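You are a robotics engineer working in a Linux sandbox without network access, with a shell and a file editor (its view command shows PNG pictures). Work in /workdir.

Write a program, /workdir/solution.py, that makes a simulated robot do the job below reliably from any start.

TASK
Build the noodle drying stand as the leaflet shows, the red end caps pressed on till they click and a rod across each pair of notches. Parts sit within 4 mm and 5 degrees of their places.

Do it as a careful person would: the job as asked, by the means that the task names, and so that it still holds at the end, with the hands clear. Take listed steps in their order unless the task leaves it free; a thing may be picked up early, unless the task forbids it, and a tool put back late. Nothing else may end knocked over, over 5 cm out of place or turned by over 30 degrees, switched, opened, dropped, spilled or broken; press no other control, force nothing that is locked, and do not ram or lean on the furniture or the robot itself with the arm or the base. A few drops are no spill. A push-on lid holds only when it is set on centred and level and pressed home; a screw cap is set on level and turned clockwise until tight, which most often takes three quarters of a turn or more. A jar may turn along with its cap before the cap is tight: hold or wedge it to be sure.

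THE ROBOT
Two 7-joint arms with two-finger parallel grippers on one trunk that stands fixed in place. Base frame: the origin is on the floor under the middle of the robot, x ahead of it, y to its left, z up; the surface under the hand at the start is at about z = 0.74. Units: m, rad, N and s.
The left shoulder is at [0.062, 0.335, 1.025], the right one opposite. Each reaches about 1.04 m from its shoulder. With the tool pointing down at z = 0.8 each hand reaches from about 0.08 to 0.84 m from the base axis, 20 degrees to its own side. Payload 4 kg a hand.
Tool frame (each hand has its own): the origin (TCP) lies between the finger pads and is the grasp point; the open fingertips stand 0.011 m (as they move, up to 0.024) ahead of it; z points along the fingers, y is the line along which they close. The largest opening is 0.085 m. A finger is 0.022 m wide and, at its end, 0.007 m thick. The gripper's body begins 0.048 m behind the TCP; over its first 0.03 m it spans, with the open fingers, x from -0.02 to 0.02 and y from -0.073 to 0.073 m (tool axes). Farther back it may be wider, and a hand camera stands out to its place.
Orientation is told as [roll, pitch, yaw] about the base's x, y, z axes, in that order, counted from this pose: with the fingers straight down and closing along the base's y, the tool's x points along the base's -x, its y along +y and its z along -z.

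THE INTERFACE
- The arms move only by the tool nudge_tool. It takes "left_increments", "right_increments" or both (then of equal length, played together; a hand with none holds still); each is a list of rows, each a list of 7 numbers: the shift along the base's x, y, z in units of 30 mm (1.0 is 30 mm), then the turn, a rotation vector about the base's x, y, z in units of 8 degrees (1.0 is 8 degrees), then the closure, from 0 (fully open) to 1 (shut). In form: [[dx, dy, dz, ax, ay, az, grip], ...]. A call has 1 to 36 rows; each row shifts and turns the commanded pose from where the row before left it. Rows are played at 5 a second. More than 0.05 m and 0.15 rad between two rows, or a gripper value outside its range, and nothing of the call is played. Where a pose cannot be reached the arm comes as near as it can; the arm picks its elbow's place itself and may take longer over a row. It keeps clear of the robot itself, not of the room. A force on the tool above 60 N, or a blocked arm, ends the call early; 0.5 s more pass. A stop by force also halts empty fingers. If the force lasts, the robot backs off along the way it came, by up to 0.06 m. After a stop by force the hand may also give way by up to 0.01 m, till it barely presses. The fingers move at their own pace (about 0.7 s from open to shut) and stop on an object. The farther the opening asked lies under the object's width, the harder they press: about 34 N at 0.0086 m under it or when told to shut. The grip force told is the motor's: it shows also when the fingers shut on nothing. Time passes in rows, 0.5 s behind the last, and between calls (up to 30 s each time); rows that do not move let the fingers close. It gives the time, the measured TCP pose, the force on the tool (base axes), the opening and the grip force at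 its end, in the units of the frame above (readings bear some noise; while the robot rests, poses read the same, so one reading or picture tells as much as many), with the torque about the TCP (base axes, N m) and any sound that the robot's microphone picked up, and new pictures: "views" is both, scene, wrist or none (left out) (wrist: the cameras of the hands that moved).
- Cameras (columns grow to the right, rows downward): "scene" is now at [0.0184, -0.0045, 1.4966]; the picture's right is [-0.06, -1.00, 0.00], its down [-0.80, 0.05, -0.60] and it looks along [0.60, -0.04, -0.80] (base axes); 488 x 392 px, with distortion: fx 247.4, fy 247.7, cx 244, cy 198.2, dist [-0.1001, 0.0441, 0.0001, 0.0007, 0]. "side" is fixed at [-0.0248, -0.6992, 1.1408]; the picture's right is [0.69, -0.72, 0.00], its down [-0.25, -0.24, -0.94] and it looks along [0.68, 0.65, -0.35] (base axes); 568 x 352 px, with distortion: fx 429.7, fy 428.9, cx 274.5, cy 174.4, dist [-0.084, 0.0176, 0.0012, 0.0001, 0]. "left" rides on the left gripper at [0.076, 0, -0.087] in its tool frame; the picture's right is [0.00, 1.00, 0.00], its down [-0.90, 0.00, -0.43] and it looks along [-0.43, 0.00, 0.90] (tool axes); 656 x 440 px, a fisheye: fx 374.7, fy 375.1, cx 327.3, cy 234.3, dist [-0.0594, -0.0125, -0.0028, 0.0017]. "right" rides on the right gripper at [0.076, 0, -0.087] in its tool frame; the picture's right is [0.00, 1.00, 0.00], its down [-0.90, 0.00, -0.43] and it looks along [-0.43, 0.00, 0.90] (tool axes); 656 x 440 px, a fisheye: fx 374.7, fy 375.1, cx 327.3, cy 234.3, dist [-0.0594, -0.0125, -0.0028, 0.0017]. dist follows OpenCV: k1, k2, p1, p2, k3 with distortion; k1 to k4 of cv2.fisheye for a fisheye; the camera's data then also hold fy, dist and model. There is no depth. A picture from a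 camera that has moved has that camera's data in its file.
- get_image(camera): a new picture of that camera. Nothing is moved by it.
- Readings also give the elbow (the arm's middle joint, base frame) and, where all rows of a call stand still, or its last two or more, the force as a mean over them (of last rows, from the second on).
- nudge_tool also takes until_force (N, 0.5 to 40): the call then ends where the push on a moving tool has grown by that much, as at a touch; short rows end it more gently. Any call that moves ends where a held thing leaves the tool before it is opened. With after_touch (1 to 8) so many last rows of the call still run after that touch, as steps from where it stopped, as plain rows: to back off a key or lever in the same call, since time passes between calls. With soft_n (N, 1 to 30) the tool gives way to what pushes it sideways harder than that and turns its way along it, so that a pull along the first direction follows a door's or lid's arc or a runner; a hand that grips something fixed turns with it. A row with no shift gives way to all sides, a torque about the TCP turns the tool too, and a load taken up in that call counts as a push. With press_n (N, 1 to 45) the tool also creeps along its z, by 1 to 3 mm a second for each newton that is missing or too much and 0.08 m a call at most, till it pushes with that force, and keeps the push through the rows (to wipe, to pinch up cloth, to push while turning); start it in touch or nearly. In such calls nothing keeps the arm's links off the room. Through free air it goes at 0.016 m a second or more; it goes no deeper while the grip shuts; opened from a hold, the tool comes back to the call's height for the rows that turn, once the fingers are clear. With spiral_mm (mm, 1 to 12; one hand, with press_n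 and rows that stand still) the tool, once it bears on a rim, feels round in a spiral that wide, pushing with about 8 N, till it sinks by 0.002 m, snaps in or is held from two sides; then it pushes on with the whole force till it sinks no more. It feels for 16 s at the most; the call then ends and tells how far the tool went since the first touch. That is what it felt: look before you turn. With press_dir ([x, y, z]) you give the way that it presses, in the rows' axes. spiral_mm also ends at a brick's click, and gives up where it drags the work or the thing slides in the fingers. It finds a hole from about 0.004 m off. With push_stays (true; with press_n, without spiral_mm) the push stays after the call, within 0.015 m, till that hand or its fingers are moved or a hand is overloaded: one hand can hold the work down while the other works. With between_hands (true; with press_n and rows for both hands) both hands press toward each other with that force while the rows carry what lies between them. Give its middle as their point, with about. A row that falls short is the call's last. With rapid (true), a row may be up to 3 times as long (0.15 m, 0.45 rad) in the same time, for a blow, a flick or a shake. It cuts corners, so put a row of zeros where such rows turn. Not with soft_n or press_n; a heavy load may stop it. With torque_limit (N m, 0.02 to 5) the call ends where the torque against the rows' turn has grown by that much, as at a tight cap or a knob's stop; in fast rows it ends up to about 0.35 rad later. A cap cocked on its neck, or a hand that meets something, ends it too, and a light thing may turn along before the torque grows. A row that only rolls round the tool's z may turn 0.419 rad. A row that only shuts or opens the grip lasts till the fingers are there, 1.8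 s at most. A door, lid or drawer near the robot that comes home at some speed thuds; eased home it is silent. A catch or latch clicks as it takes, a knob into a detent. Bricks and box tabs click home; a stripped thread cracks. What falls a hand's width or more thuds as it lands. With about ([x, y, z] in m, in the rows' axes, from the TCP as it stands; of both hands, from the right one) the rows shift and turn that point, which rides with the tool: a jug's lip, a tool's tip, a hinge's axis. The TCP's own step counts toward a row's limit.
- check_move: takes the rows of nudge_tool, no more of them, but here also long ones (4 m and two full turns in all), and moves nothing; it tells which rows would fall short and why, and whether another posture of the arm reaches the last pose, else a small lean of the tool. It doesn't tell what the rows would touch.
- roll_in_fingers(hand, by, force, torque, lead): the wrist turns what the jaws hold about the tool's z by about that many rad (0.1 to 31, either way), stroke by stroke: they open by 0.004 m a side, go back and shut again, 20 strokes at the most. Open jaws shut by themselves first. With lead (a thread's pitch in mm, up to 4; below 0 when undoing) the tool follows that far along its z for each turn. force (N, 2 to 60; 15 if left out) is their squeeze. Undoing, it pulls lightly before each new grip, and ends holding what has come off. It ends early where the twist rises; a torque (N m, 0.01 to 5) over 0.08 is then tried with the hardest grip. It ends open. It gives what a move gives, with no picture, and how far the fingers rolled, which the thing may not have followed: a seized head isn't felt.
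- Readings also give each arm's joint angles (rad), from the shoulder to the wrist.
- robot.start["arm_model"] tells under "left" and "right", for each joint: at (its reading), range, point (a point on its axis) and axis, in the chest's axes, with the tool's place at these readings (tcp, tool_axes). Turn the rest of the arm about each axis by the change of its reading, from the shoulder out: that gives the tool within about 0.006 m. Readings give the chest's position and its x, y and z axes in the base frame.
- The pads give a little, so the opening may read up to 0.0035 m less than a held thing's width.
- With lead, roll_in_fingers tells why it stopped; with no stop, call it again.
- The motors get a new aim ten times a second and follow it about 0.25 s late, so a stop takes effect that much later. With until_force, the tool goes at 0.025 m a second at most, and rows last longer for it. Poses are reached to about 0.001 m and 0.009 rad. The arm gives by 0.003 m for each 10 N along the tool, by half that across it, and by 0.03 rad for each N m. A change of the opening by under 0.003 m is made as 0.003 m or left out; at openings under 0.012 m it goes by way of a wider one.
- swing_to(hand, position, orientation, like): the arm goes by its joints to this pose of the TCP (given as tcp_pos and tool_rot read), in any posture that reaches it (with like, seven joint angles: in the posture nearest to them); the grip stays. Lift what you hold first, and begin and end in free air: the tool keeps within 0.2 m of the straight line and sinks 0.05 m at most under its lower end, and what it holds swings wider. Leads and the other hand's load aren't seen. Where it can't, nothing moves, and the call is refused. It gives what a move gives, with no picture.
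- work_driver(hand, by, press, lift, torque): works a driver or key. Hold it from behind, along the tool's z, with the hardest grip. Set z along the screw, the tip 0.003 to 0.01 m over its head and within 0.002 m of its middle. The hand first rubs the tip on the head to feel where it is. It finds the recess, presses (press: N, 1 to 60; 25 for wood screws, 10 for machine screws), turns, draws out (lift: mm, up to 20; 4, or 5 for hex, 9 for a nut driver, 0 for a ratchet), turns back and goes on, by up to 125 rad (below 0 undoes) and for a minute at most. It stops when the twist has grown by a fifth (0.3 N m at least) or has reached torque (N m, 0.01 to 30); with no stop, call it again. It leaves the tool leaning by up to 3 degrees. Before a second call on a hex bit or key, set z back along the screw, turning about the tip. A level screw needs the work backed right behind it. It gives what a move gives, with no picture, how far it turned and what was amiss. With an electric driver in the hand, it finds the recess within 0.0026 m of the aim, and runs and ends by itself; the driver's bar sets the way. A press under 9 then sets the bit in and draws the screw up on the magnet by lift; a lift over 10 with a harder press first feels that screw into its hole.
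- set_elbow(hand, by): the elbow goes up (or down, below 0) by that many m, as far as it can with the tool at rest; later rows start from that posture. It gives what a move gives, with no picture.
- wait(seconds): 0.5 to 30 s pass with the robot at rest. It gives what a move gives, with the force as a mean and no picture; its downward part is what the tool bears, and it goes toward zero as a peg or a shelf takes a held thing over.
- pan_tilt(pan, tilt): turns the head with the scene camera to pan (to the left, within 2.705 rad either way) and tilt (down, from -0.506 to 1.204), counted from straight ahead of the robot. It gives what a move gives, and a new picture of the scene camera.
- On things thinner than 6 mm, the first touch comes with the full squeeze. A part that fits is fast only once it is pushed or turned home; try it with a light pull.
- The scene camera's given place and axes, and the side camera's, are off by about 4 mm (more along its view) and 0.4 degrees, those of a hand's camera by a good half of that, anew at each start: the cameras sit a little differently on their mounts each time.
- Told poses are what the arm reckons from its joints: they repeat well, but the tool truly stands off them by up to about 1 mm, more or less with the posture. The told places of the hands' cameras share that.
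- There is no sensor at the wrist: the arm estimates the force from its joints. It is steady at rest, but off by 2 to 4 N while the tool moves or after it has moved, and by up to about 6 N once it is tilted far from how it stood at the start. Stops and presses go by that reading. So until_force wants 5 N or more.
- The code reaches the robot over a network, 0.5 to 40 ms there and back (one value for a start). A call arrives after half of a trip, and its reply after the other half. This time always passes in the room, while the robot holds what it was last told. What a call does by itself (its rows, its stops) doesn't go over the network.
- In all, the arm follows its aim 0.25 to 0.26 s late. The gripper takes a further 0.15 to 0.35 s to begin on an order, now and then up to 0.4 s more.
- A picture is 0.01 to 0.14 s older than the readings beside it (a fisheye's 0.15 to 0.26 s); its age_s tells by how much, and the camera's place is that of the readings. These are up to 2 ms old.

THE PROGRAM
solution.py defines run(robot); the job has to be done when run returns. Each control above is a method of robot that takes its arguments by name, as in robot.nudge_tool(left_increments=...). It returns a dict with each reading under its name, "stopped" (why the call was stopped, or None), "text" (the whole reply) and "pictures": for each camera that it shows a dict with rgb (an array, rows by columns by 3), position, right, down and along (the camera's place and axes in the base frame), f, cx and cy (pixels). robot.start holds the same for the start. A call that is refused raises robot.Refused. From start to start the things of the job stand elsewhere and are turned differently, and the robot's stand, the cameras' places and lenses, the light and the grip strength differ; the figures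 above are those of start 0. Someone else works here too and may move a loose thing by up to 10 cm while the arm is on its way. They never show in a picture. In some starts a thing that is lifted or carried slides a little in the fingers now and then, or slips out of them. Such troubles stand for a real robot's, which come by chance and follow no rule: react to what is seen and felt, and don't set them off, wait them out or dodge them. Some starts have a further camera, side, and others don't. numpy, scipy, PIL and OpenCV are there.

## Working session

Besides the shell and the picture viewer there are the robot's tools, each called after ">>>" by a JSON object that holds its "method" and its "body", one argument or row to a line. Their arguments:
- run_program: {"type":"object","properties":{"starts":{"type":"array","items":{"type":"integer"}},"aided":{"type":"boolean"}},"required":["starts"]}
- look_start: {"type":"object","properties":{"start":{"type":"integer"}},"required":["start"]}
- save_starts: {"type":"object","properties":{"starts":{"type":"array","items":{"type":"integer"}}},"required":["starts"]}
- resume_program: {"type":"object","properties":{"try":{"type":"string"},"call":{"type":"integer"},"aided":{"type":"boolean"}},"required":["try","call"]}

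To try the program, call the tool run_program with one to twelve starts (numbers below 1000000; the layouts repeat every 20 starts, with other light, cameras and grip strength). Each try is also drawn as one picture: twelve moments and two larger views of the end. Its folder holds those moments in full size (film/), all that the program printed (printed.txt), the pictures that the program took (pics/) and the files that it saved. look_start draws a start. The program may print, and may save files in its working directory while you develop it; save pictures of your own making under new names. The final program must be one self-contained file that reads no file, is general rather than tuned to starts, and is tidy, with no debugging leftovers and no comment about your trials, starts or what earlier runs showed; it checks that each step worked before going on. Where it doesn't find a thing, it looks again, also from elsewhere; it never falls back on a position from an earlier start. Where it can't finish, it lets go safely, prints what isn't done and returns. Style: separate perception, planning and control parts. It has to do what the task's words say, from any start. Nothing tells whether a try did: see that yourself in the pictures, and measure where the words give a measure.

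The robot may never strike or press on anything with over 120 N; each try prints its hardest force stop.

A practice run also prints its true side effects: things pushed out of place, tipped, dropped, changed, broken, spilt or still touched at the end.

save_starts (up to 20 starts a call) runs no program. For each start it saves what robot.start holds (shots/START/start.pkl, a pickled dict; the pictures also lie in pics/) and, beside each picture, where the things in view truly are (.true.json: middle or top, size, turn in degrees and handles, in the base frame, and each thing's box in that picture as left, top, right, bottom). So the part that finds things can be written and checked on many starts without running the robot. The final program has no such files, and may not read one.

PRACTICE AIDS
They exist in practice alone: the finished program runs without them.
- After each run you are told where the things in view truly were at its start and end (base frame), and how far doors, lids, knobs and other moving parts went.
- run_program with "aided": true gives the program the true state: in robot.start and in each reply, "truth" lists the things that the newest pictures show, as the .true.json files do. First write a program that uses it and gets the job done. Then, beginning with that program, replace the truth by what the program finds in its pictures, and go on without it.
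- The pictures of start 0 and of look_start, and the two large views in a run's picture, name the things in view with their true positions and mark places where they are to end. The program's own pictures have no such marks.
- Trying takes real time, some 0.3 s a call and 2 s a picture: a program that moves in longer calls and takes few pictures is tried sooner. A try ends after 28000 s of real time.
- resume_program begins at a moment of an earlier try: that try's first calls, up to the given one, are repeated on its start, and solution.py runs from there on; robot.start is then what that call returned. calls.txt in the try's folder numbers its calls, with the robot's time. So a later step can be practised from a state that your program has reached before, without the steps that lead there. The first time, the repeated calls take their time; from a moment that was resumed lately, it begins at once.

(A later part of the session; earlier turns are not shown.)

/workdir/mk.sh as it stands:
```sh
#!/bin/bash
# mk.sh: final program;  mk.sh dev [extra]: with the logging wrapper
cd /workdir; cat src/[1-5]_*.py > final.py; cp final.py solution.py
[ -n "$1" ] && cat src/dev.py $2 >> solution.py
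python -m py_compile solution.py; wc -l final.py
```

View /workdir/runs/042_start812/film.png

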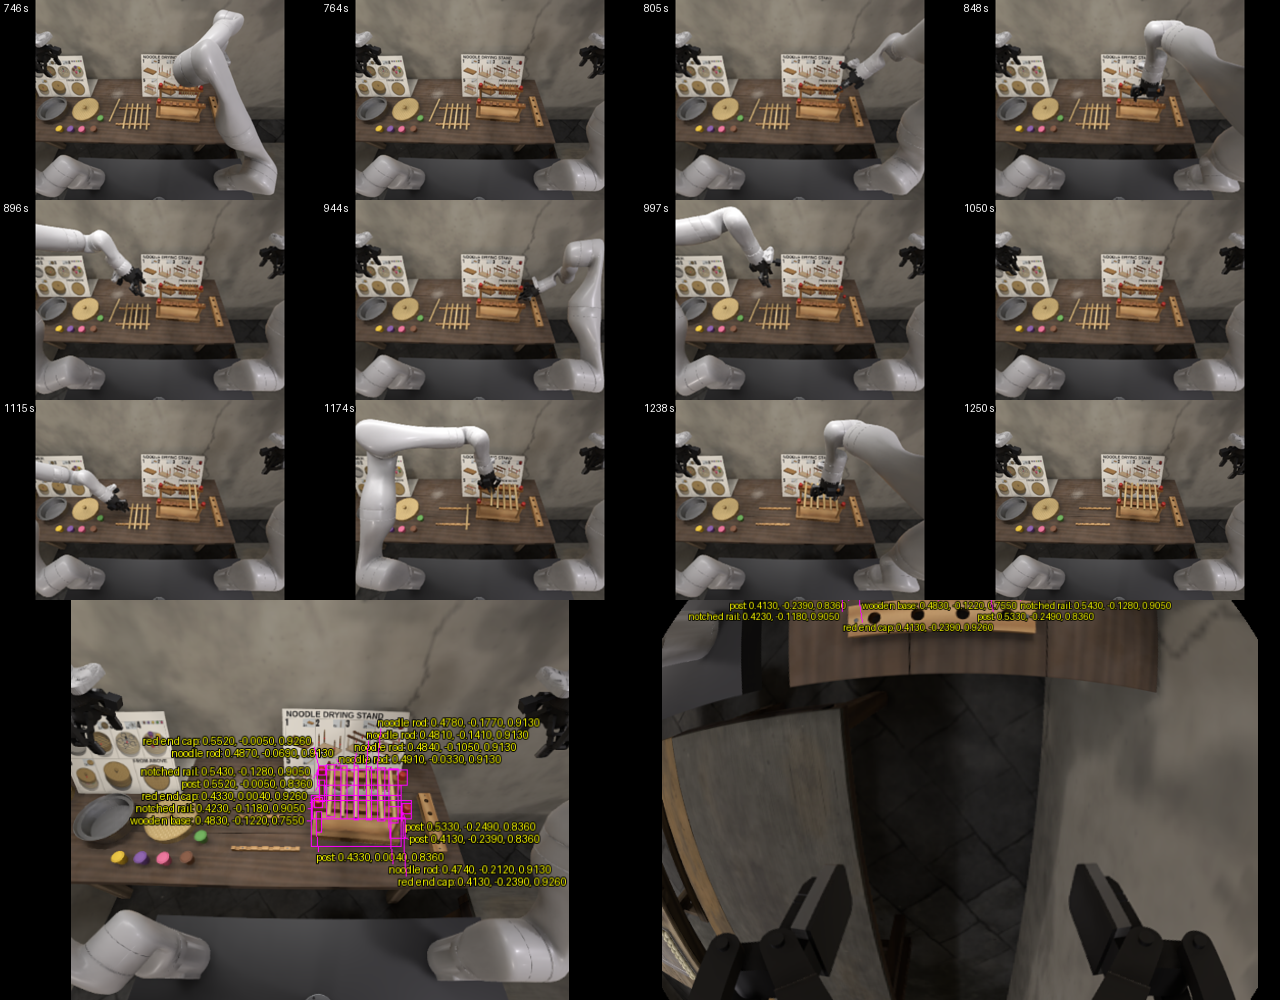

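```bash
cd /workdir && head -c 6000 runs/042_start812/full.txt | cut -c1-200
```

```text
 763.9 c3     pan_tilt 
 768.1 c5   look 0 survey left
 770.1 c7   look 1 survey left
 773.5 c9   look 2 survey left
 776.4 c11   look 3 survey left
 778.6 c13   look 4 survey left
 781.6 c15   look 5 survey left
 783.5 c17   look 6 survey left
 787.3 c19   look 7 survey left
 789.7 c21   look 8 survey left
 793.5 c23   look 9 survey left
 793.5 c23 CAM [-1.1, 1.6, -0.3, -1.6, 2.2, 2.2] terr [-1.3, -0.3, -0.1] tilt 0
 800.2 c26   look 10 survey right
 802.0 c28   look 11 survey right
 805.1 c30   look 12 survey right
 808.1 c32   look 13 survey right
 810.5 c34   look 14 survey right
 813.6 c36   look 15 survey right
 815.6 c38   look 16 survey right
 819.4 c40   look 17 survey right
 821.7 c42   look 18 survey right
 825.5 c44   look 19 survey right
 825.5 c44 PRINT Looking again: the right hand's camera did not make out the base.
 829.0 c46   look 20 survey right
 830.7 c48   look 21 survey right
 833.9 c50   look 22 survey right
 836.9 c52   look 23 survey right
 839.2 c54   look 24 survey right
 842.4 c56   look 25 survey right
 844.5 c58   look 26 survey right
 848.2 c60   look 27 survey right
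 850.6 c62   look 28 survey right
 854.4 c64   look 29 survey right
 854.4 c64 CAM [0.0, 0.7, -0.5, 1.6, 3.7, 0.4] terr [-0.4, -0.3, -0.0] tilt 0
 863.7 c68   look 30 survey left
 865.7 c70   look 31 survey left
 869.5 c72   look 32 survey left
 871.9 c74   look 33 survey left
 875.7 c76   look 34 survey left
 875.7 c76   refit_stand base 0.77 0.65 n1451 [-0.6, 0.1, -0.6] rot 0.1 
 875.7 c76   check_seat post 0.62 0.43 n412 [-0.3, 0.0, 1.1] rot 0.4 
 875.7 c76   check_seat post 0.67 0.32 n442 [0.1, 0.0, 0.2] rot 0.5 
 875.7 c76   check_seat post 0.54 0.44 n569 [-0.1, 0.4, 0.2] rot 0.6 
 875.7 c76   check_seat rail 0.84 0.55 n701 [0.2, -0.3, 0.4] rot 0.8 
 875.7 c76   check_seat rail 0.84 0.72 n1001 [-0.2, -0.4, 0.6] rot 0.3 
 875.7 c76   check_seat cap 0.99 0.98 n160 [-0.4, 0.0, 1.4] rot 0.2 
 875.7 c76   check_seat cap 0.98 0.98 n192 [-0.0, -0.1, 1.5] rot 0.3 
 875.7 c76   check_seat cap 0.96 0.95 n102 [-0.2, 0.3, 0.7] rot 0.0 
 875.7 c76 SURVEY 11.2s False [25, 26, 27, 28, 29, 30, 31, 32, 33, 34] filled 5 lacking [0, 0, 0, 0] [('post', [0.533, -0.249, 0.831], 1.0), ('post', [0.551, -0.005, 0.831], 1.0), ('post', [0.432, 0.0
 891.3 c78   look 35 survey left
 896.1 c80   look 36 survey left
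 902.7 c82   look 37 survey left
 905.1 c84   look 38 survey left
 908.0 c86   look 39 survey left
 911.2 c88   look 40 survey left
 914.6 c90   look 41 survey left
 914.6 c90   refit_stand base 0.87 0.72 n4689 [0.1, -0.1, 0.5] rot 0.1 
 914.6 c90   check_seat post 0.83 0.50 n359 [0.3, -0.4, -0.0] rot 0.2 
 914.6 c90   check_seat post 0.92 0.50 n317 [0.3, 0.1, -0.0] rot 0.2 
 914.6 c90   check_seat post 0.90 0.50 n263 [-0.1, -0.5, 0.0] rot 0.2 
 914.6 c90   check_seat post 0.83 0.96 n364 [-0.4, 0.6, 0.0] rot 0.4 
 914.6 c90   check_seat rail 0.86 0.70 n958 [0.5, -0.6, -0.6] rot 0.8 
 914.6 c90   check_seat rail 0.86 0.81 n1204 [-0.1, -0.2, -0.1] rot 0.4 
 914.6 c90   check_seat cap 0.90 0.90 n180 [-0.1, 0.0, -0.3] rot 0.1 
 914.6 c90   check_seat cap 0.97 0.95 n197 [0.0, 0.2, 0.4] rot 0.1 
 914.6 c90   check_seat cap 0.97 0.97 n237 [-0.6, 0.5, 1.4] rot 0.2 
 914.6 c90 SURVEY 4.6s True [25, 26, 27, 28, 29, 30, 31, 32, 33, 34, 35, 36, 37, 38, 39, 40, 41] filled 9 lacking [0, 0, 0, 0] [('cap', [0.564, -0.27, 0.751], 1.0)]
 944.1 c95     right 4 [0.5716, -0.2803, 0.7868] F [-0.9, -1.4, 1.0] w 0.0117 stopped in row 4 (right hand): the force on the tool changed by as muc 
 951.4 c96     right 34 [0.612, -0.3459, 0.7867] F [-3.2, 2.4, 8.3] w 0.0121  
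 954.1 c99 DRAGGED True
 964.6 c103   look 42 survey right
 966.6 c105   look 43 survey right
 970.4 c107   look 44 survey right
 972.7 c109   look 45 survey right
 976.5 c111   look 46 survey right
 984.5 c114   look 47 survey left
 986.5 c116   look 48 survey left
 990.4 c118   look 49 survey left
 992.8 c120   look 50 survey left
 996.6 c122   look 51 survey left
 996.6 c122   refit_stand base 0.90 0.84 n3591 [0.4, 0.0, 0.1] rot 0.0 
 996.6 c122   check_seat post 0.82 0.50 n172 [0.1, -0.1, -0.0] rot 0.1 
 996.6 c122   check_seat post 0.84 0.50 n172 [-0.0, -0.6, -0.0] rot 0.1 
 996.6 c122   check_seat post 0.86 0.50 n193 [-0.1, 0.4, -0.0] rot 0.5 
 996.6 c122   check_seat post 0.83 0.92 n278 [-0.3, 0.8, 0.0] rot 0.3 
 996.6 c122   check_seat rail 0.92 0.75 n533 [0.4, 0.3, -0.3] rot 0.7 
 996.6 c122   check_seat rail 0.87 0.84 n840 [-0.0, -0.1, -0.0] rot 0.1 
 996.6 c122   check_seat cap 0.98 0.97 n106 [-0.1, 0.1, -0.2] rot 0.1 
 996.6 c122   check_seat cap 0.95 0.93 n116 [-0.2, 0.0, 0.5] rot 0.1 
 996.6 c122   check_seat cap 0.96 0.94 n114 [-0.3, 0.6, 0.1] rot 0.1 
 996.6 c122 SURVEY 3.4s True [42, 43, 44, 45, 46, 47, 48, 49, 50, 51] filled 9 lacking [0, 0, 0, 0] [('cap', [0.603, -0.335, 0.751], 1.0)]
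 996.6 c122   choose 0.3s 4
 996.6 c122 PICK right cap [0.603, -0.335, 0.751] [-0.0, 0.0, 1.0] at [0.603, -0.335, 0.768] lean [-0.0, -0.0] yaw 1.6 out [-0.0, 0.0, 0.05] q [-0.0, 0.5, 0.7, 1.2, -0.3, 1.6, 2.2]
1011.6 c126   look 52 pick cap right
1011.6 c126   grasp cap 0.86 0.89 n40 [-1.1, 0.2, 0.3] rot 0.1 terr [-0.6, 0.6, 0.3] tilt 0
1012.6 c128   look 53 pick cap right
1012.6 c128   grasp cap 0.95 0.93 n40 [-0.2, -0.1, 0.2] rot 0.0 terr [-0.8, 0.5, 0.5] tilt 0
1015.2 c129     right 10 [0.6029, -0.3344, 0.7682] F [0.2, -1.3, 1.6] w 0.0351  
1017.6 c131     right 3 [0.6028, -0.3349, 0.7761] F [-0.8, -0.5, -1.1] w 0.0218  
1021.4 c134   look 54 hover cap3 right
1021.4 c134   load 0.90 0.85 n40 [0.5, 1.2, 0.1] rot -0.1 terr [-0.7, -0.0, 0.3] tilt 0 0.1s
1021.4 c134   refit_stand base 0.90 0.89 n324 [-0.4, 0.6, 0.4] rot 0.1 terr [-1.0, 0.3, 0.4] tilt 0
1022.7 c136   look 55 hover cap3 right
1022.7 c136   load 0.86 0.80 n40 [-0.0, -0.0, 0.1] rot -0.1 terr [-0.7, 0.2, 0.2] tilt 0 0.1s
1022.7 c136   refit_stand base 0.87 0.80 n261 [0.2, 0.3, 0.7] rot 0.1 terr [-0.8, 0.6, 1.1] tilt 0
1022.7 c136   lined up at [0.414, -0.
```

```bash
cd /workdir && ./mk.sh && cp solution.py tmp/solution_v9.py && rm -rf tmp/src_v9 && cp -r src tmp/src_v9 && diff solution.py tmp/solution_v8.py; tail -30 solution.py; awk 'length>120' solution.py | wc -l
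```

```text
2337 final.py
1664,1666c1664,1665
<         span = LENGTH[part.kind] * part.pose.axis if lying else THICKNESS[part.kind] * closing
<         for place in (0, 0.2, -0.2, 0.35, -0.35):
<             top = part.pose.p + place * span + 0.45 * THICKNESS[part.kind] * up
---
>         for place in (0, 0.2, -0.2, 0.35, -0.35) if lying else (0,):
>             top = part.pose.map(place * LENGTH[part.kind] * UP) + 0.45 * THICKNESS[part.kind] * up
                if setbacks.count(setbacks[-1]) > MOST_TRIES:
                    break
        raise Impasse("too many things went wrong")

    def withdraw(self):
        """Leave with empty hands, well clear of the stand."""
        for attempt in range(5):
            try:
                for arm in self.arms:
                    if arm.load and attempt > 1:
                        arm.feel(arm.tool.shifted(-0.3 * UP))
                        arm.let_go(STANDOFF * UP)
                self.free_hands()
                self.keep_high = True
                for arm in self.arms:
                    self.park(arm)
                return
            except Mishap as mishap:
                print(f"On withdrawing: {mishap}.")


def run(robot):
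    job = Job(robot)
    try:
        job.build()
    except Impasse as impasse:
        print(f"Giving up: {impasse}.")
    job.withdraw()
    undone = ", ".join(f"{kind} {number + 1}" for kind, number in job.open_seats())
    print(f"Not done: {undone}." if undone else "The stand is built.")
0
```

>>> {"method": "run_program", "body": {
  "starts": [900,901,902,903,904,905,906,907,908,909,910,911]
}}

```text
start 900: the program ran to its end; ended at 602 s after 373 calls; force stops 0; side effects: none; picture: runs/043_start900/film.png
truly, at the start (base frame, m): wooden base middle [0.576, -0.102, 0.755], turned -93.0 degrees; post middle [0.658, -0.387, 0.831], turned -90.0 degrees; post middle [0.603, -0.387, 0.831], turned -90.0 degrees; post middle [0.548, -0.387, 0.831], turned -90.0 degrees; post middle [0.493, -0.387, 0.831], turned -90.0 degrees; notched rail middle [0.455, -0.122, 0.75], turned -87.0 degrees; notched rail middle [0.403, -0.025, 0.75], turned -90.0 degrees; noodle rod middle [0.555, 0.085, 0.758], turned -90.0 degrees; noodle rod middle [0.529, 0.119, 0.758], turned -91.0 degrees; noodle rod middle [0.533, 0.156, 0.758], turned -90.0 degrees; noodle rod middle [0.533, 0.19, 0.758], turned -90.0 degrees; noodle rod middle [0.533, 0.228, 0.758], turned -90.0 degrees; noodle rod middle [0.562, 0.31, 0.746], turned -95.0 degrees; red end cap middle [0.784, -0.343, 0.751], turned -34.0 degrees; red end cap middle [0.543, -0.286, 0.751], turned 85.0 degrees; red end cap middle [0.409, -0.278, 0.751], turned -101.0 degrees
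truly, at the end (base frame, m): wooden base middle [0.577, -0.101, 0.755], turned -93.0 degrees; post middle [0.51, -0.219, 0.836], turned -93.0 degrees; post middle [0.63, -0.226, 0.836], turned -88.0 degrees; post middle [0.524, 0.025, 0.836], turned -93.0 degrees; post middle [0.643, 0.018, 0.836], turned -92.0 degrees; notched rail middle [0.637, -0.104, 0.905], turned -93.0 degrees; notched rail middle [0.517, -0.097, 0.905], turned -93.0 degrees; noodle rod middle [0.583, -0.01, 0.913], turned -93.0 degrees; noodle rod middle [0.581, -0.047, 0.913], turned -93.0 degrees; noodle rod middle [0.578, -0.083, 0.913], turned -93.0 degrees; noodle rod middle [0.574, -0.118, 0.913], turned -93.0 degrees; noodle rod middle [0.575, -0.154, 0.913], turned -93.0 degrees; noodle rod middle [0.572, -0.19, 0.913], turned 87.0 degrees; red end cap middle [0.51, -0.219, 0.926], turned -7.0 degrees; red end cap middle [0.63, -0.226, 0.928], turned 51.0 degrees; red end cap middle [0.524, 0.024, 0.928], turned -104.0 degrees
The stand is built.

start 901: the program ran to its end; ended at 701 s after 410 calls; force stops 0; side effects: none; picture: runs/043_start901/film.png
truly, at the start (base frame, m): wooden base middle [0.582, -0.039, 0.755], turned -94.0 degrees; post middle [0.658, -0.337, 0.831], turned -90.0 degrees; post middle [0.603, -0.337, 0.831], turned -90.0 degrees; post middle [0.548, -0.337, 0.831], turned -90.0 degrees; post middle [0.493, -0.337, 0.831], turned -90.0 degrees; notched rail middle [0.457, -0.049, 0.75], turned -89.0 degrees; notched rail middle [0.39, -0.083, 0.75], turned -90.0 degrees; noodle rod middle [0.526, 0.132, 0.758], turned -90.0 degrees; noodle rod middle [0.533, 0.17, 0.758], turned -90.0 degrees; noodle rod middle [0.533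, 0.206, 0.758], turned -90.0 degrees; noodle rod middle [0.533, 0.24, 0.758], turned -90.0 degrees; noodle rod middle [0.515, 0.277, 0.758], turned -89.0 degrees; noodle rod middle [0.593, 0.34, 0.746], turned -93.0 degrees; red end cap middle [0.744, -0.334, 0.751], turned -53.0 degrees; red end cap middle [0.616, -0.221, 0.751], turned -91.0 degrees; red end cap middle [0.55, -0.22, 0.751], turned -88.0 degrees
truly, at the end (base frame, m): wooden base middle [0.582, -0.039, 0.755], turned -94.0 degrees; post middle [0.513, -0.156, 0.836], turned -92.0 degrees; post middle [0.633, -0.166, 0.836], turned -94.0 degrees; post middle [0.532, 0.087, 0.836], turned -94.0 degrees; post middle [0.651, 0.078, 0.836], turned -95.0 degrees; notched rail middle [0.522, -0.035, 0.905], turned -94.0 degrees; notched rail middle [0.642, -0.044, 0.905], turned -94.0 degrees; noodle rod middle [0.59, 0.05, 0.913], turned -94.0 degrees; noodle rod middle [0.583, -0.022, 0.913], turned -94.0 degrees; noodle rod middle [0.58, -0.057, 0.913], turned -94.0 degrees; noodle rod middle [0.579, -0.093, 0.913], turned -94.0 degrees; noodle rod middle [0.575, -0.13, 0.913], turned -94.0 degrees; noodle rod middle [0.586, 0.014, 0.913], turned -94.0 degrees; red end cap middle [0.633, -0.166, 0.926], turned 2.0 degrees; red end cap middle [0.513, -0.156, 0.926], turned -73.0 degrees; red end cap middle [0.532, 0.087, 0.926], turned -91.0 degrees
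Looking again: a cap is not where it was.
The stand is built.

start 902: the program ran to its end; ended at 698 s after 410 calls; force stops 0; side effects: none; picture: runs/043_start902/film.png
truly, at the start (base frame, m): wooden base middle [0.628, 0.003, 0.755], turned -91.0 degrees; post middle [0.708, -0.287, 0.831], turned -90.0 degrees; post middle [0.653, -0.287, 0.831], turned -90.0 degrees; post middle [0.598, -0.287, 0.831], turned -90.0 degrees; post middle [0.543, -0.287, 0.831], turned -90.0 degrees; notched rail middle [0.508, 0.011, 0.75], turned -86.0 degrees; notched rail middle [0.452, -0.009, 0.75], turned -87.0 degrees; noodle rod middle [0.583, 0.184, 0.758], turned -90.0 degrees; noodle rod middle [0.583, 0.22, 0.758], turned -90.0 degrees; noodle rod middle [0.583, 0.256, 0.758], turned -90.0 degrees; noodle rod middle [0.583, 0.29, 0.758], turned -90.0 degrees; noodle rod middle [0.583, 0.328, 0.758], turned -90.0 degrees; noodle rod middle [0.56, 0.402, 0.746], turned -91.0 degrees; red end cap middle [0.651, -0.225, 0.751], turned -33.0 degrees; red end cap middle [0.599, -0.178, 0.751], turned 57.0 degrees; red end cap middle [0.55, -0.187, 0.751], turned -89.0 degrees
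truly, at the end (base frame, m): wooden base middle [0.628, 0.003, 0.755], turned -91.0 degrees; post middle [0.57, 0.126, 0.836], turned -90.0 degrees; post middle [0.69, 0.124, 0.836], turned -91.0 degrees; post middle [0.686, -0.119, 0.836], turned -91.0 degrees; post middle [0.566, -0.118, 0.836], turned -91.0 degrees; notched rail middle [0.688, 0.002, 0.905], turned -91.0 degrees; notched rail middle [0.568, 0.004, 0.905], turned -91.0 degrees; noodle rod middle [0.629, 0.094, 0.913], turned -91.0 degrees; noodle rod middle [0.629, 0.057, 0.913], turned -91.0 degrees; noodle rod middle [0.628, 0.021, 0.913], turned -91.0 degrees; noodle rod middle [0.627, -0.015, 0.913], turned -91.0 degrees; noodle rod middle [0.627, -0.051, 0.913], turned -91.0 degrees; noodle rod middle [0.626, -0.086, 0.913], turned -91.0 degrees; red end cap middle [0.686, -0.119, 0.926], turned -34.0 degrees; red end cap middle [0.69, 0.124, 0.926], turned 41.0 degrees; red end cap middle [0.57, 0.127, 0.928], turned -59.0 degrees
The stand is built.

start 903: the program ran to its end; ended at 730 s after 425 calls; force stops 0; side effects: none; picture: runs/043_start903/film.png
truly, at the start (base frame, m): wooden base middle [0.482, -0.115, 0.755], turned -86.0 degrees; post middle [0.558, -0.387, 0.831], turned -90.0 degrees; post middle [0.503, -0.387, 0.831], turned -90.0 degrees; post middle [0.448, -0.387, 0.831], turned -90.0 degrees; post middle [0.393, -0.387, 0.831], turned -90.0 degrees; notched rail middle [0.361, -0.097, 0.75], turned -90.0 degrees; notched rail middle [0.295, -0.124, 0.75], turned -87.0 degrees; noodle rod middle [0.433, 0.084, 0.758], turned -90.0 degrees; noodle rod middle [0.433, 0.12, 0.758], turned -90.0 degrees; noodle rod middle [0.433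, 0.156, 0.758], turned -90.0 degrees; noodle rod middle [0.427, 0.192, 0.758], turned -91.0 degrees; noodle rod middle [0.433, 0.228, 0.758], turned -90.0 degrees; noodle rod middle [0.375, 0.296, 0.746], turned -107.0 degrees; red end cap middle [0.538, -0.342, 0.751], turned 18.0 degrees; red end cap middle [0.462, -0.304, 0.751], turned -82.0 degrees; red end cap middle [0.34, -0.317, 0.751], turned 172.0 degrees
truly, at the end (base frame, m): wooden base middle [0.482, -0.113, 0.755], turned -87.0 degrees; post middle [0.548, -0.232, 0.836], turned -81.0 degrees; post middle [0.535, 0.011, 0.836], turned -86.0 degrees; post middle [0.415, 0.005, 0.836], turned -81.0 degrees; post middle [0.428, -0.238, 0.836], turned -87.0 degrees; notched rail middle [0.541, -0.11, 0.905], turned -87.0 degrees; notched rail middle [0.422, -0.117, 0.905], turned -87.0 degrees; noodle rod middle [0.477, -0.024, 0.913], turned -87.0 degrees; noodle rod middle [0.48, -0.095, 0.913], turned -87.0 degrees; noodle rod middle [0.481, -0.131, 0.913], turned -87.0 degrees; noodle rod middle [0.484, -0.167, 0.913], turned -87.0 degrees; noodle rod middle [0.486, -0.204, 0.913], turned -87.0 degrees; noodle rod middle [0.478, -0.059, 0.913], turned -87.0 degrees; red end cap middle [0.428, -0.238, 0.926], turned 21.0 degrees; red end cap middle [0.535, 0.011, 0.926], turned -108.0 degrees; red end cap middle [0.415, 0.005, 0.926], turned 115.0 degrees
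Looking again: a rod slipped out of the fingers.
The stand is built.

start 904: the program ran to its end; ended at 661 s after 389 calls; force stops 0; side effects: none; picture: runs/043_start904/film.png
truly, at the start (base frame, m): wooden base middle [0.537, -0.036, 0.755], turned -93.0 degrees; post middle [0.608, -0.337, 0.831], turned -90.0 degrees; post middle [0.553, -0.337, 0.831], turned -90.0 degrees; post middle [0.498, -0.337, 0.831], turned -90.0 degrees; post middle [0.443, -0.337, 0.831], turned -90.0 degrees; notched rail middle [0.409, -0.051, 0.75], turned -93.0 degrees; notched rail middle [0.332, -0.008, 0.75], turned -90.0 degrees; noodle rod middle [0.483, 0.134, 0.758], turned -90.0 degrees; noodle rod middle [0.471, 0.169, 0.758], turned -91.0 degrees; noodle rod middle [0.483, 0.206, 0.758], turned -90.0 degrees; noodle rod middle [0.483, 0.24, 0.758], turned -90.0 degrees; noodle rod middle [0.483, 0.278, 0.758], turned -90.0 degrees; noodle rod middle [0.506, 0.352, 0.746], turned -101.0 degrees; red end cap middle [0.613, -0.263, 0.751], turned 108.0 degrees; red end cap middle [0.568, -0.268, 0.751], turned -69.0 degrees; red end cap middle [0.478, -0.266, 0.751], turned 166.0 degrees
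truly, at the end (base frame, m): wooden base middle [0.539, -0.034, 0.755], turned -93.0 degrees; post middle [0.473, -0.153, 0.836], turned -93.0 degrees; post middle [0.605, 0.085, 0.837], turned -87.0 degrees; post middle [0.485, 0.09, 0.836], turned -91.0 degrees; post middle [0.593, -0.159, 0.836], turned -90.0 degrees; notched rail middle [0.599, -0.037, 0.905], turned -93.0 degrees; notched rail middle [0.479, -0.032, 0.905], turned -93.0 degrees; noodle rod middle [0.544, 0.055, 0.913], turned -93.0 degrees; noodle rod middle [0.541, 0.02, 0.913], turned -93.0 degrees; noodle rod middle [0.54, -0.017, 0.913], turned -93.0 degrees; noodle rod middle [0.537, -0.052, 0.913], turned -93.0 degrees; noodle rod middle [0.536, -0.088, 0.913], turned -93.0 degrees; noodle rod middle [0.535, -0.124, 0.913], turned -93.0 degrees; red end cap middle [0.593, -0.159, 0.926], turned 135.0 degrees; red end cap middle [0.485, 0.09, 0.926], turned 48.0 degrees; red end cap middle [0.606, 0.085, 0.926], turned 165.0 degrees
The stand is built.

start 905: the program ran to its end; ended at 647 s after 381 calls; force stops 0; side effects: none; picture: runs/043_start905/film.png
truly, at the start (base frame, m): wooden base middle [0.434, 0.011, 0.755], turned -88.0 degrees; post middle [0.508, -0.287, 0.831], turned -90.0 degrees; post middle [0.453, -0.287, 0.831], turned -90.0 degrees; post middle [0.398, -0.287, 0.831], turned -90.0 degrees; post middle [0.343, -0.287, 0.831], turned -90.0 degrees; notched rail middle [0.301, -0.012, 0.75], turned -88.0 degrees; notched rail middle [0.247, 0.038, 0.75], turned 91.0 degrees; noodle rod middle [0.383, 0.184, 0.758], turned -90.0 degrees; noodle rod middle [0.375, 0.22, 0.758], turned -90.0 degrees; noodle rod middle [0.383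, 0.256, 0.758], turned -90.0 degrees; noodle rod middle [0.383, 0.29, 0.758], turned -90.0 degrees; noodle rod middle [0.366, 0.327, 0.758], turned -89.0 degrees; noodle rod middle [0.392, 0.397, 0.746], turned -98.0 degrees; red end cap middle [0.632, -0.24, 0.751], turned -24.0 degrees; red end cap middle [0.271, -0.216, 0.751], turned -81.0 degrees; red end cap middle [0.358, -0.191, 0.751], turned -137.0 degrees
truly, at the end (base frame, m): wooden base middle [0.434, 0.011, 0.755], turned -88.0 degrees; post middle [0.49, 0.136, 0.837], turned -88.0 degrees; post middle [0.37, 0.131, 0.836], turned -88.0 degrees; post middle [0.5, -0.108, 0.837], turned -88.0 degrees; post middle [0.379, -0.113, 0.836], turned -88.0 degrees; notched rail middle [0.496, 0.013, 0.905], turned -88.0 degrees; notched rail middle [0.374, 0.009, 0.905], turned 92.0 degrees; noodle rod middle [0.435, 0.029, 0.913], turned -88.0 degrees; noodle rod middle [0.438, -0.043, 0.913], turned -88.0 degrees; noodle rod middle [0.429, 0.101, 0.913], turned -88.0 degrees; noodle rod middle [0.433, 0.065, 0.913], turned -88.0 degrees; noodle rod middle [0.437, -0.007, 0.913], turned -88.0 degrees; noodle rod middle [0.438, -0.079, 0.913], turned -88.0 degrees; red end cap middle [0.369, 0.131, 0.928], turned -22.0 degrees; red end cap middle [0.378, -0.113, 0.926], turned 12.0 degrees; red end cap middle [0.501, -0.108, 0.926], turned -164.0 degrees
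The stand is built.

start 906: the program ran to its end; ended at 668 s after 392 calls; force stops 0; side effects: none; picture: runs/043_start906/film.png
truly, at the start (base frame, m): wooden base middle [0.433, -0.133, 0.755], turned -92.0 degrees; post middle [0.508, -0.437, 0.831], turned -90.0 degrees; post middle [0.453, -0.437, 0.831], turned -90.0 degrees; post middle [0.398, -0.437, 0.831], turned -90.0 degrees; post middle [0.343, -0.437, 0.831], turned -90.0 degrees; notched rail middle [0.314, -0.157, 0.75], turned -88.0 degrees; notched rail middle [0.246, -0.19, 0.75], turned -88.0 degrees; noodle rod middle [0.383, 0.034, 0.758], turned -90.0 degrees; noodle rod middle [0.39, 0.07, 0.758], turned -90.0 degrees; noodle rod middle [0.404, 0.106, 0.758], turned -89.0 degrees; noodle rod middle [0.383, 0.14, 0.758], turned -90.0 degrees; noodle rod middle [0.374, 0.175, 0.758], turned -90.0 degrees; noodle rod middle [0.387, 0.261, 0.746], turned -85.0 degrees; red end cap middle [0.429, -0.37, 0.751], turned -22.0 degrees; red end cap middle [0.394, -0.325, 0.751], turned -113.0 degrees; red end cap middle [0.34, -0.352, 0.751], turned -101.0 degrees
truly, at the end (base frame, m): wooden base middle [0.433, -0.133, 0.755], turned -92.0 degrees; post middle [0.496, -0.013, 0.836], turned -92.0 degrees; post middle [0.376, -0.009, 0.836], turned -89.0 degrees; post middle [0.489, -0.257, 0.836], turned -92.0 degrees; post middle [0.369, -0.253, 0.836], turned -92.0 degrees; notched rail middle [0.493, -0.135, 0.905], turned -92.0 degrees; notched rail middle [0.372, -0.132, 0.905], turned -92.0 degrees; noodle rod middle [0.435, -0.043, 0.913], turned -92.0 degrees; noodle rod middle [0.434, -0.079, 0.913], turned -91.0 degrees; noodle rod middle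 [0.433, -0.115, 0.913], turned -92.0 degrees; noodle rod middle [0.433, -0.151, 0.913], turned -91.0 degrees; noodle rod middle [0.432, -0.188, 0.913], turned -92.0 degrees; noodle rod middle [0.431, -0.224, 0.913], turned -92.0 degrees; red end cap middle [0.496, -0.013, 0.926], turned -23.0 degrees; red end cap middle [0.376, -0.009, 0.926], turned -175.0 degrees; red end cap middle [0.489, -0.257, 0.926], turned -13.0 degrees
The stand is built.

start 907: the program ran to its end; ended at 600 s after 387 calls; force stops 0; side effects: none; picture: runs/043_start907/film.png
truly, at the start (base frame, m): wooden base middle [0.477, -0.096, 0.755], turned -87.0 degrees; post middle [0.558, -0.387, 0.831], turned -90.0 degrees; post middle [0.503, -0.387, 0.831], turned -90.0 degrees; post middle [0.448, -0.387, 0.831], turned -90.0 degrees; post middle [0.393, -0.387, 0.831], turned -90.0 degrees; notched rail middle [0.355, -0.084, 0.75], turned -92.0 degrees; notched rail middle [0.301, -0.111, 0.75], turned -86.0 degrees; noodle rod middle [0.433, 0.084, 0.758], turned -90.0 degrees; noodle rod middle [0.433, 0.12, 0.758], turned -90.0 degrees; noodle rod middle [0.426, 0.154, 0.758], turned -90.0 degrees; noodle rod middle [0.433, 0.19, 0.758], turned -90.0 degrees; noodle rod middle [0.417, 0.227, 0.758], turned -90.0 degrees; noodle rod middle [0.431, 0.304, 0.746], turned -86.0 degrees; red end cap middle [0.562, -0.427, 0.751], turned -82.0 degrees; red end cap middle [0.498, -0.313, 0.751], turned -9.0 degrees; red end cap middle [0.344, -0.312, 0.751], turned -75.0 degrees
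truly, at the end (base frame, m): wooden base middle [0.477, -0.096, 0.755], turned -87.0 degrees; post middle [0.543, -0.215, 0.836], turned -88.0 degrees; post middle [0.531, 0.029, 0.836], turned -87.0 degrees; post middle [0.411, 0.023, 0.836], turned -87.0 degrees; post middle [0.423, -0.221, 0.836], turned -85.0 degrees; notched rail middle [0.537, -0.093, 0.905], turned -87.0 degrees; notched rail middle [0.417, -0.099, 0.905], turned -87.0 degrees; noodle rod middle [0.472, -0.006, 0.913], turned -87.0 degrees; noodle rod middle [0.474, -0.043, 0.913], turned -87.0 degrees; noodle rod middle [0.476, -0.078, 0.913], turned -87.0 degrees; noodle rod middle [0.477, -0.114, 0.913], turned -88.0 degrees; noodle rod middle [0.48, -0.151, 0.913], turned -87.0 degrees; noodle rod middle [0.481, -0.186, 0.913], turned -87.0 degrees; red end cap middle [0.531, 0.028, 0.926], turned -78.0 degrees; red end cap middle [0.411, 0.023, 0.926], turned -6.0 degrees; red end cap middle [0.543, -0.215, 0.926], turned -132.0 degrees
The stand is built.

start 908: the program ran to its end; ended at 575 s after 374 calls; force stops 0; side effects: none; picture: runs/043_start908/film.png
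truly, at the start (base frame, m): wooden base middle [0.536, -0.169, 0.755], turned -90.0 degrees; post middle [0.608, -0.437, 0.831], turned -90.0 degrees; post middle [0.553, -0.437, 0.831], turned -90.0 degrees; post middle [0.498, -0.437, 0.831], turned -90.0 degrees; post middle [0.443, -0.437, 0.831], turned -90.0 degrees; notched rail middle [0.408, -0.155, 0.75], turned -87.0 degrees; notched rail middle [0.34, -0.135, 0.75], turned -92.0 degrees; noodle rod middle [0.483, 0.034, 0.758], turned -90.0 degrees; noodle rod middle [0.474, 0.069, 0.758], turned -89.0 degrees; noodle rod middle [0.483, 0.106, 0.758], turned -90.0 degrees; noodle rod middle [0.483, 0.14, 0.758], turned -90.0 degrees; noodle rod middle [0.483, 0.178, 0.758], turned -90.0 degrees; noodle rod middle [0.458, 0.255, 0.746], turned -74.0 degrees; red end cap middle [0.624, -0.375, 0.751], turned -102.0 degrees; red end cap middle [0.556, -0.374, 0.751], turned -88.0 degrees; red end cap middle [0.383, -0.336, 0.751], turned -94.0 degrees
truly, at the end (base frame, m): wooden base middle [0.536, -0.169, 0.755], turned -90.0 degrees; post middle [0.476, -0.291, 0.836], turned -91.0 degrees; post middle [0.476, -0.047, 0.836], turned -91.0 degrees; post middle [0.596, -0.047, 0.836], turned -90.0 degrees; post middle [0.596, -0.291, 0.836], turned -91.0 degrees; notched rail middle [0.596, -0.169, 0.905], turned -90.0 degrees; notched rail middle [0.476, -0.169, 0.905], turned -90.0 degrees; noodle rod middle [0.536, -0.079, 0.913], turned -90.0 degrees; noodle rod middle [0.536, -0.151, 0.913], turned -90.0 degrees; noodle rod middle [0.536, -0.187, 0.913], turned -90.0 degrees; noodle rod middle [0.535, -0.223, 0.913], turned -90.0 degrees; noodle rod middle [0.536, -0.259, 0.913], turned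 -90.0 degrees; noodle rod middle [0.535, -0.115, 0.913], turned -90.0 degrees; red end cap middle [0.596, -0.29, 0.928], turned -73.0 degrees; red end cap middle [0.596, -0.047, 0.926], turned -88.0 degrees; red end cap middle [0.476, -0.291, 0.926], turned -124.0 degrees
The stand is built.

start 909: the program ran to its end; ended at 702 s after 407 calls; force stops 0; side effects: none; picture: runs/043_start909/film.png
truly, at the start (base frame, m): wooden base middle [0.533, -0.047, 0.755], turned -90.0 degrees; post middle [0.608, -0.337, 0.831], turned -90.0 degrees; post middle [0.553, -0.337, 0.831], turned -90.0 degrees; post middle [0.498, -0.337, 0.831], turned -90.0 degrees; post middle [0.443, -0.337, 0.831], turned -90.0 degrees; notched rail middle [0.417, -0.065, 0.75], turned -93.0 degrees; notched rail middle [0.345, -0.138, 0.75], turned -90.0 degrees; noodle rod middle [0.482, 0.132, 0.758], turned -90.0 degrees; noodle rod middle [0.47, 0.17, 0.758], turned -91.0 degrees; noodle rod middle [0.483, 0.206, 0.758], turned -90.0 degrees; noodle rod middle [0.544, 0.241, 0.758], turned -87.0 degrees; noodle rod middle [0.483, 0.278, 0.758], turned -90.0 degrees; noodle rod middle [0.483, 0.312, 0.758], turned -90.0 degrees; red end cap middle [0.568, -0.266, 0.751], turned -119.0 degrees; red end cap middle [0.396, -0.273, 0.751], turned 114.0 degrees; red end cap middle [0.458, -0.283, 0.751], turned -103.0 degrees
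truly, at the end (base frame, m): wooden base middle [0.532, -0.049, 0.755], turned -91.0 degrees; post middle [0.471, -0.17, 0.836], turned -90.0 degrees; post middle [0.474, 0.074, 0.836], turned -89.0 degrees; post middle [0.594, 0.073, 0.836], turned 150.0 degrees; post middle [0.591, -0.171, 0.836], turned -90.0 degrees; notched rail middle [0.472, -0.048, 0.905], turned -91.0 degrees; notched rail middle [0.592, -0.049, 0.905], turned -91.0 degrees; noodle rod middle [0.535, 0.042, 0.913], turned -91.0 degrees; noodle rod middle [0.532, 0.005, 0.913], turned -91.0 degrees; noodle rod middle [0.533, -0.03, 0.913], turned -91.0 degrees; noodle rod middle [0.531, -0.067, 0.913], turned 89.0 degrees; noodle rod middle [0.531, -0.103, 0.913], turned -91.0 degrees; noodle rod middle [0.531, -0.139, 0.913], turned -90.0 degrees; red end cap middle [0.474, 0.074, 0.926], turned -119.0 degrees; red end cap middle [0.591, -0.171, 0.926], turned 114.0 degrees; red end cap middle [0.594, 0.072, 0.928], turned -104.0 degrees
Looking again: a rail is not where it was.
The stand is built.

start 910: the program ran to its end; ended at 652 s after 412 calls; force stops 0; side effects: none; picture: runs/043_start910/film.png
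truly, at the start (base frame, m): wooden base middle [0.493, -0.085, 0.755], turned -90.0 degrees; post middle [0.558, -0.387, 0.831], turned -90.0 degrees; post middle [0.503, -0.387, 0.831], turned -90.0 degrees; post middle [0.448, -0.387, 0.831], turned -90.0 degrees; post middle [0.393, -0.387, 0.831], turned -90.0 degrees; notched rail middle [0.361, -0.109, 0.75], turned -86.0 degrees; notched rail middle [0.295, -0.092, 0.75], turned -95.0 degrees; noodle rod middle [0.433, 0.084, 0.758], turned -90.0 degrees; noodle rod middle [0.433, 0.12, 0.758], turned -90.0 degrees; noodle rod middle [0.449, 0.156, 0.758], turned -90.0 degrees; noodle rod middle [0.433, 0.19, 0.758], turned -90.0 degrees; noodle rod middle [0.433, 0.228, 0.758], turned -90.0 degrees; noodle rod middle [0.458, 0.304, 0.746], turned -110.0 degrees; red end cap middle [0.702, -0.384, 0.751], turned 163.0 degrees; red end cap middle [0.467, -0.302, 0.751], turned 15.0 degrees; red end cap middle [0.419, -0.284, 0.751], turned 116.0 degrees
truly, at the end (base frame, m): wooden base middle [0.494, -0.085, 0.755], turned -90.0 degrees; post middle [0.555, -0.207, 0.836], turned -90.0 degrees; post middle [0.554, 0.037, 0.836], turned -90.0 degrees; post middle [0.434, 0.037, 0.836], turned -90.0 degrees; post middle [0.435, -0.207, 0.836], turned -86.0 degrees; notched rail middle [0.555, -0.085, 0.905], turned -90.0 degrees; notched rail middle [0.434, -0.084, 0.905], turned -90.0 degrees; noodle rod middle [0.495, 0.006, 0.913], turned -90.0 degrees; noodle rod middle [0.495, -0.031, 0.913], turned -90.0 degrees; noodle rod middle [0.495, -0.067, 0.913], turned -90.0 degrees; noodle rod middle [0.494, -0.102, 0.913], turned -90.0 degrees; noodle rod middle [0.495, -0.139, 0.913], turned -90.0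 degrees; noodle rod middle [0.495, -0.174, 0.913], turned -90.0 degrees; red end cap middle [0.434, 0.037, 0.926], turned 163.0 degrees; red end cap middle [0.555, 0.037, 0.926], turned -15.0 degrees; red end cap middle [0.555, -0.207, 0.926], turned 129.0 degrees
Looking again: a cap is not where it was.
The stand is built.

start 911: the program ran to its end; ended at 658 s after 386 calls; force stops 0; side effects: none; picture: runs/043_start911/film.png
truly, at the start (base frame, m): wooden base middle [0.538, 0.066, 0.755], turned -93.0 degrees; post middle [0.608, -0.237, 0.831], turned -90.0 degrees; post middle [0.553, -0.237, 0.831], turned -90.0 degrees; post middle [0.498, -0.237, 0.831], turned -90.0 degrees; post middle [0.443, -0.237, 0.831], turned -90.0 degrees; notched rail middle [0.399, 0.045, 0.75], turned -90.0 degrees; notched rail middle [0.344, 0.048, 0.75], turned -93.0 degrees; noodle rod middle [0.483, 0.234, 0.758], turned -90.0 degrees; noodle rod middle [0.483, 0.27, 0.758], turned -90.0 degrees; noodle rod middle [0.483, 0.306, 0.758], turned -90.0 degrees; noodle rod middle [0.492, 0.342, 0.758], turned -90.0 degrees; noodle rod middle [0.481, 0.376, 0.758], turned -90.0 degrees; noodle rod middle [0.494, 0.457, 0.746], turned -93.0 degrees; red end cap middle [0.57, -0.183, 0.751], turned -100.0 degrees; red end cap middle [0.479, -0.128, 0.751], turned 31.0 degrees; red end cap middle [0.346, -0.139, 0.751], turned 7.0 degrees
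truly, at the end (base frame, m): wooden base middle [0.538, 0.066, 0.755], turned -93.0 degrees; post middle [0.485, 0.19, 0.836], turned -93.0 degrees; post middle [0.471, -0.053, 0.836], turned -94.0 degrees; post middle [0.591, -0.06, 0.836], turned -94.0 degrees; post middle [0.605, 0.184, 0.836], turned -168.0 degrees; notched rail middle [0.597, 0.062, 0.905], turned -93.0 degrees; notched rail middle [0.478, 0.069, 0.905], turned -93.0 degrees; noodle rod middle [0.542, 0.155, 0.913], turned -93.0 degrees; noodle rod middle [0.54, 0.12, 0.913], turned -93.0 degrees; noodle rod middle [0.539, 0.083, 0.913], turned -94.0 degrees; noodle rod middle [0.537, 0.048, 0.913], turned -93.0 degrees; noodle rod middle [0.534, 0.011, 0.913], turned -93.0 degrees; noodle rod middle [0.532, -0.025, 0.913], turned -93.0 degrees; red end cap middle [0.591, -0.06, 0.926], turned -104.0 degrees; red end cap middle [0.605, 0.184, 0.926], turned 57.0 degrees; red end cap middle [0.485, 0.19, 0.926], turned 3.0 degrees
The stand is built.
```

```bash
cd /workdir && cat chk.py && cat ends.py && python chk.py <<'E'
900 577 -101 -93 510 -219 630 -226 524 25 643 18 637 -104 517 -97 583 -10 581 -47 578 -83 574 -118 575 -154 572 -190 510 -219 630 -226 524 24
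901 582 -39 -94 513 -156 633 -166 532 87 651 78 522 -35 642 -44 590 50 583 -22 580 -57 579 -93 575 -130 586 14 633 -166 513 -156 532 87
902 628 3 -91 570 126 690 124 686 -119 566 -118 688 2 568 4 629 94 629 57 628 21 627 -15 627 -51 626 -86 686 -119 690 124 570 127
903 482 -113 -87 548 -232 535 11 415 5 428 -238 541 -110 422 -117 477 -24 480 -95 481 -131 484 -167 486 -204 478 -59 428 -238 535 11 415 5
904 539 -34 -93 473 -153 605 85 485 90 593 -159 599 -37 479 -32 544 55 541 20 540 -17 537 -52 536 -88 535 -124 593 -159 485 90 606 85
905 434 11 -88 490 136 370 131 500 -108 379 -113 496 13 374 9 435 29 438 -43 429 101 433 65 437 -7 438 -79 369 131 378 -113 501 -108
906 433 -133 -92 496 -13 376 -9 489 -257 369 -253 493 -135 372 -132 435 -43 434 -79 433 -115 433 -151 432 -188 431 -224 496 -13 376 -9 489 -257
907 477 -96 -87 543 -215 531 29 411 23 423 -221 537 -93 417 -99 472 -6 474 -43 476 -78 477 -114 480 -151 481 -186 531 28 411 23 543 -215
908 536 -169 -90 476 -291 476 -47 596 -47 596 -291 596 -169 476 -169 536 -79 536 -151 536 -187 535 -223 536 -259 535 -115 596 -290 596 -47 476 -291
909 532 -49 -91 471 -170 474 74 594 73 591 -171 472 -48 592 -49 535 42 532 5 533 -30 531 -67 531 -103 531 -139 474 74 591 -171 594 72
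910 494 -85 -90 555 -207 554 37 434 37 435 -207 555 -85 434 -84 495 6 495 -31 495 -67 494 -102 495 -139 495 -174 434 37 555 37 555 -207
911 538 66 -93 485 190 471 -53 591 -60 605 184 597 62 478 69 542 155 540 120 539 83 537 48 534 11 532 -25 591 -60 605 184 485 190
E
python ends.py 043 -10 && cp tmp/ends.png tmp/ends_a.png; python ends.py 043 -5 && cp tmp/ends.png tmp/ends_b.png
```

```text
import numpy as np, sys
def check(n, base, yaw, posts, rails, rods, caps):
    P=np.array(posts)/1e3; b=np.array(base)/1e3; a=np.radians(yaw+90)
    R=lambda a: np.array([[np.cos(a),-np.sin(a)],[np.sin(a),np.cos(a)]])
    def err(pts,seats,a): return [min(np.linalg.norm((np.array(p)/1e3-b)@R(a)-s) for s in seats)*1e3 for p in pts]
    C=[np.array((x,y)) for x in(.06,-.06) for y in(.122,-.122)]
    a=min(a+np.radians(np.linspace(-.5,.5,21)),key=lambda a:sum(np.square(err(posts,C,a))))
    N=[np.array((0,y)) for y in np.arange(-2.5,3)*.036]
    used={int(np.argmin([np.linalg.norm((np.array(p)/1e3-b)@R(a)-s) for s in N])) for p in rods}
    print(n,'max mm: post %.1f rail %.1f rod %.1f cap %.1f'%(max(err(posts,C,a)),max(err(rails,[np.array((.06,0)),np.array((-.06,0))],a)),max(err(rods,N,a)),max(err(caps,C,a))),'notches used',len(used))
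for line in sys.stdin:
    v=[int(x) for x in line.split()]
    if not v: continue
    p=list(zip(v[4::2],v[5::2])); assert len(p)==15,(v[0],len(p))
    check(v[0],v[1:3],v[3],p[:4],p[4:6],p[6:12],p[12:])
import sys,glob,cv2,numpy as np
ims=[]
for d in sorted(glob.glob('runs/%s_start*'%sys.argv[1])):
    f=sorted(glob.glob(d+'/pics/*.png'),key=lambda s:int(s.split('/')[-1].split('_')[0]))
    im=cv2.imread(f[int(sys.argv[2])]); im=cv2.resize(im[:400,80:580],(450,360),interpolation=cv2.INTER_AREA)
    cv2.putText(im,d[-3:],(5,25),0,0.8,(0,255,255),2); ims.append(im)
while len(ims)%4: ims.append(0*ims[0])
cv2.imwrite('tmp/ends.png',np.vstack([np.hstack(ims[i:i+4]) for i in range(0,len(ims),4)]))
900 max mm: post 0.9 rail 0.7 rod 2.2 cap 0.5 notches used 6
901 max mm: post 0.9 rail 0.6 rod 1.3 cap 0.9 notches used 6
902 max mm: post 0.9 rail 0.1 rod 1.1 cap 1.1 notches used 6
903 max mm: post 1.1 rail 0.9 rod 1.9 cap 1.1 notches used 6
904 max mm: post 0.8 rail 0.9 rod 1.1 cap 1.1 notches used 6
905 max mm: post 1.4 rail 2.1 rod 2.3 cap 2.3 notches used 6
906 max mm: post 0.7 rail 1.3 rod 1.2 cap 0.7 notches used 6
907 max mm: post 0.2 rail 0.1 rod 1.1 cap 0.8 notches used 6
908 max mm: post 0.0 rail 0.0 rod 1.0 cap 1.0 notches used 6
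909 max mm: post 0.9 rail 0.7 rod 2.2 cap 0.8 notches used 6
910 max mm: post 0.6 rail 1.2 rod 1.7 cap 1.4 notches used 6
911 max mm: post 1.2 rail 1.1 rod 1.5 cap 1.2 notches used 6
```

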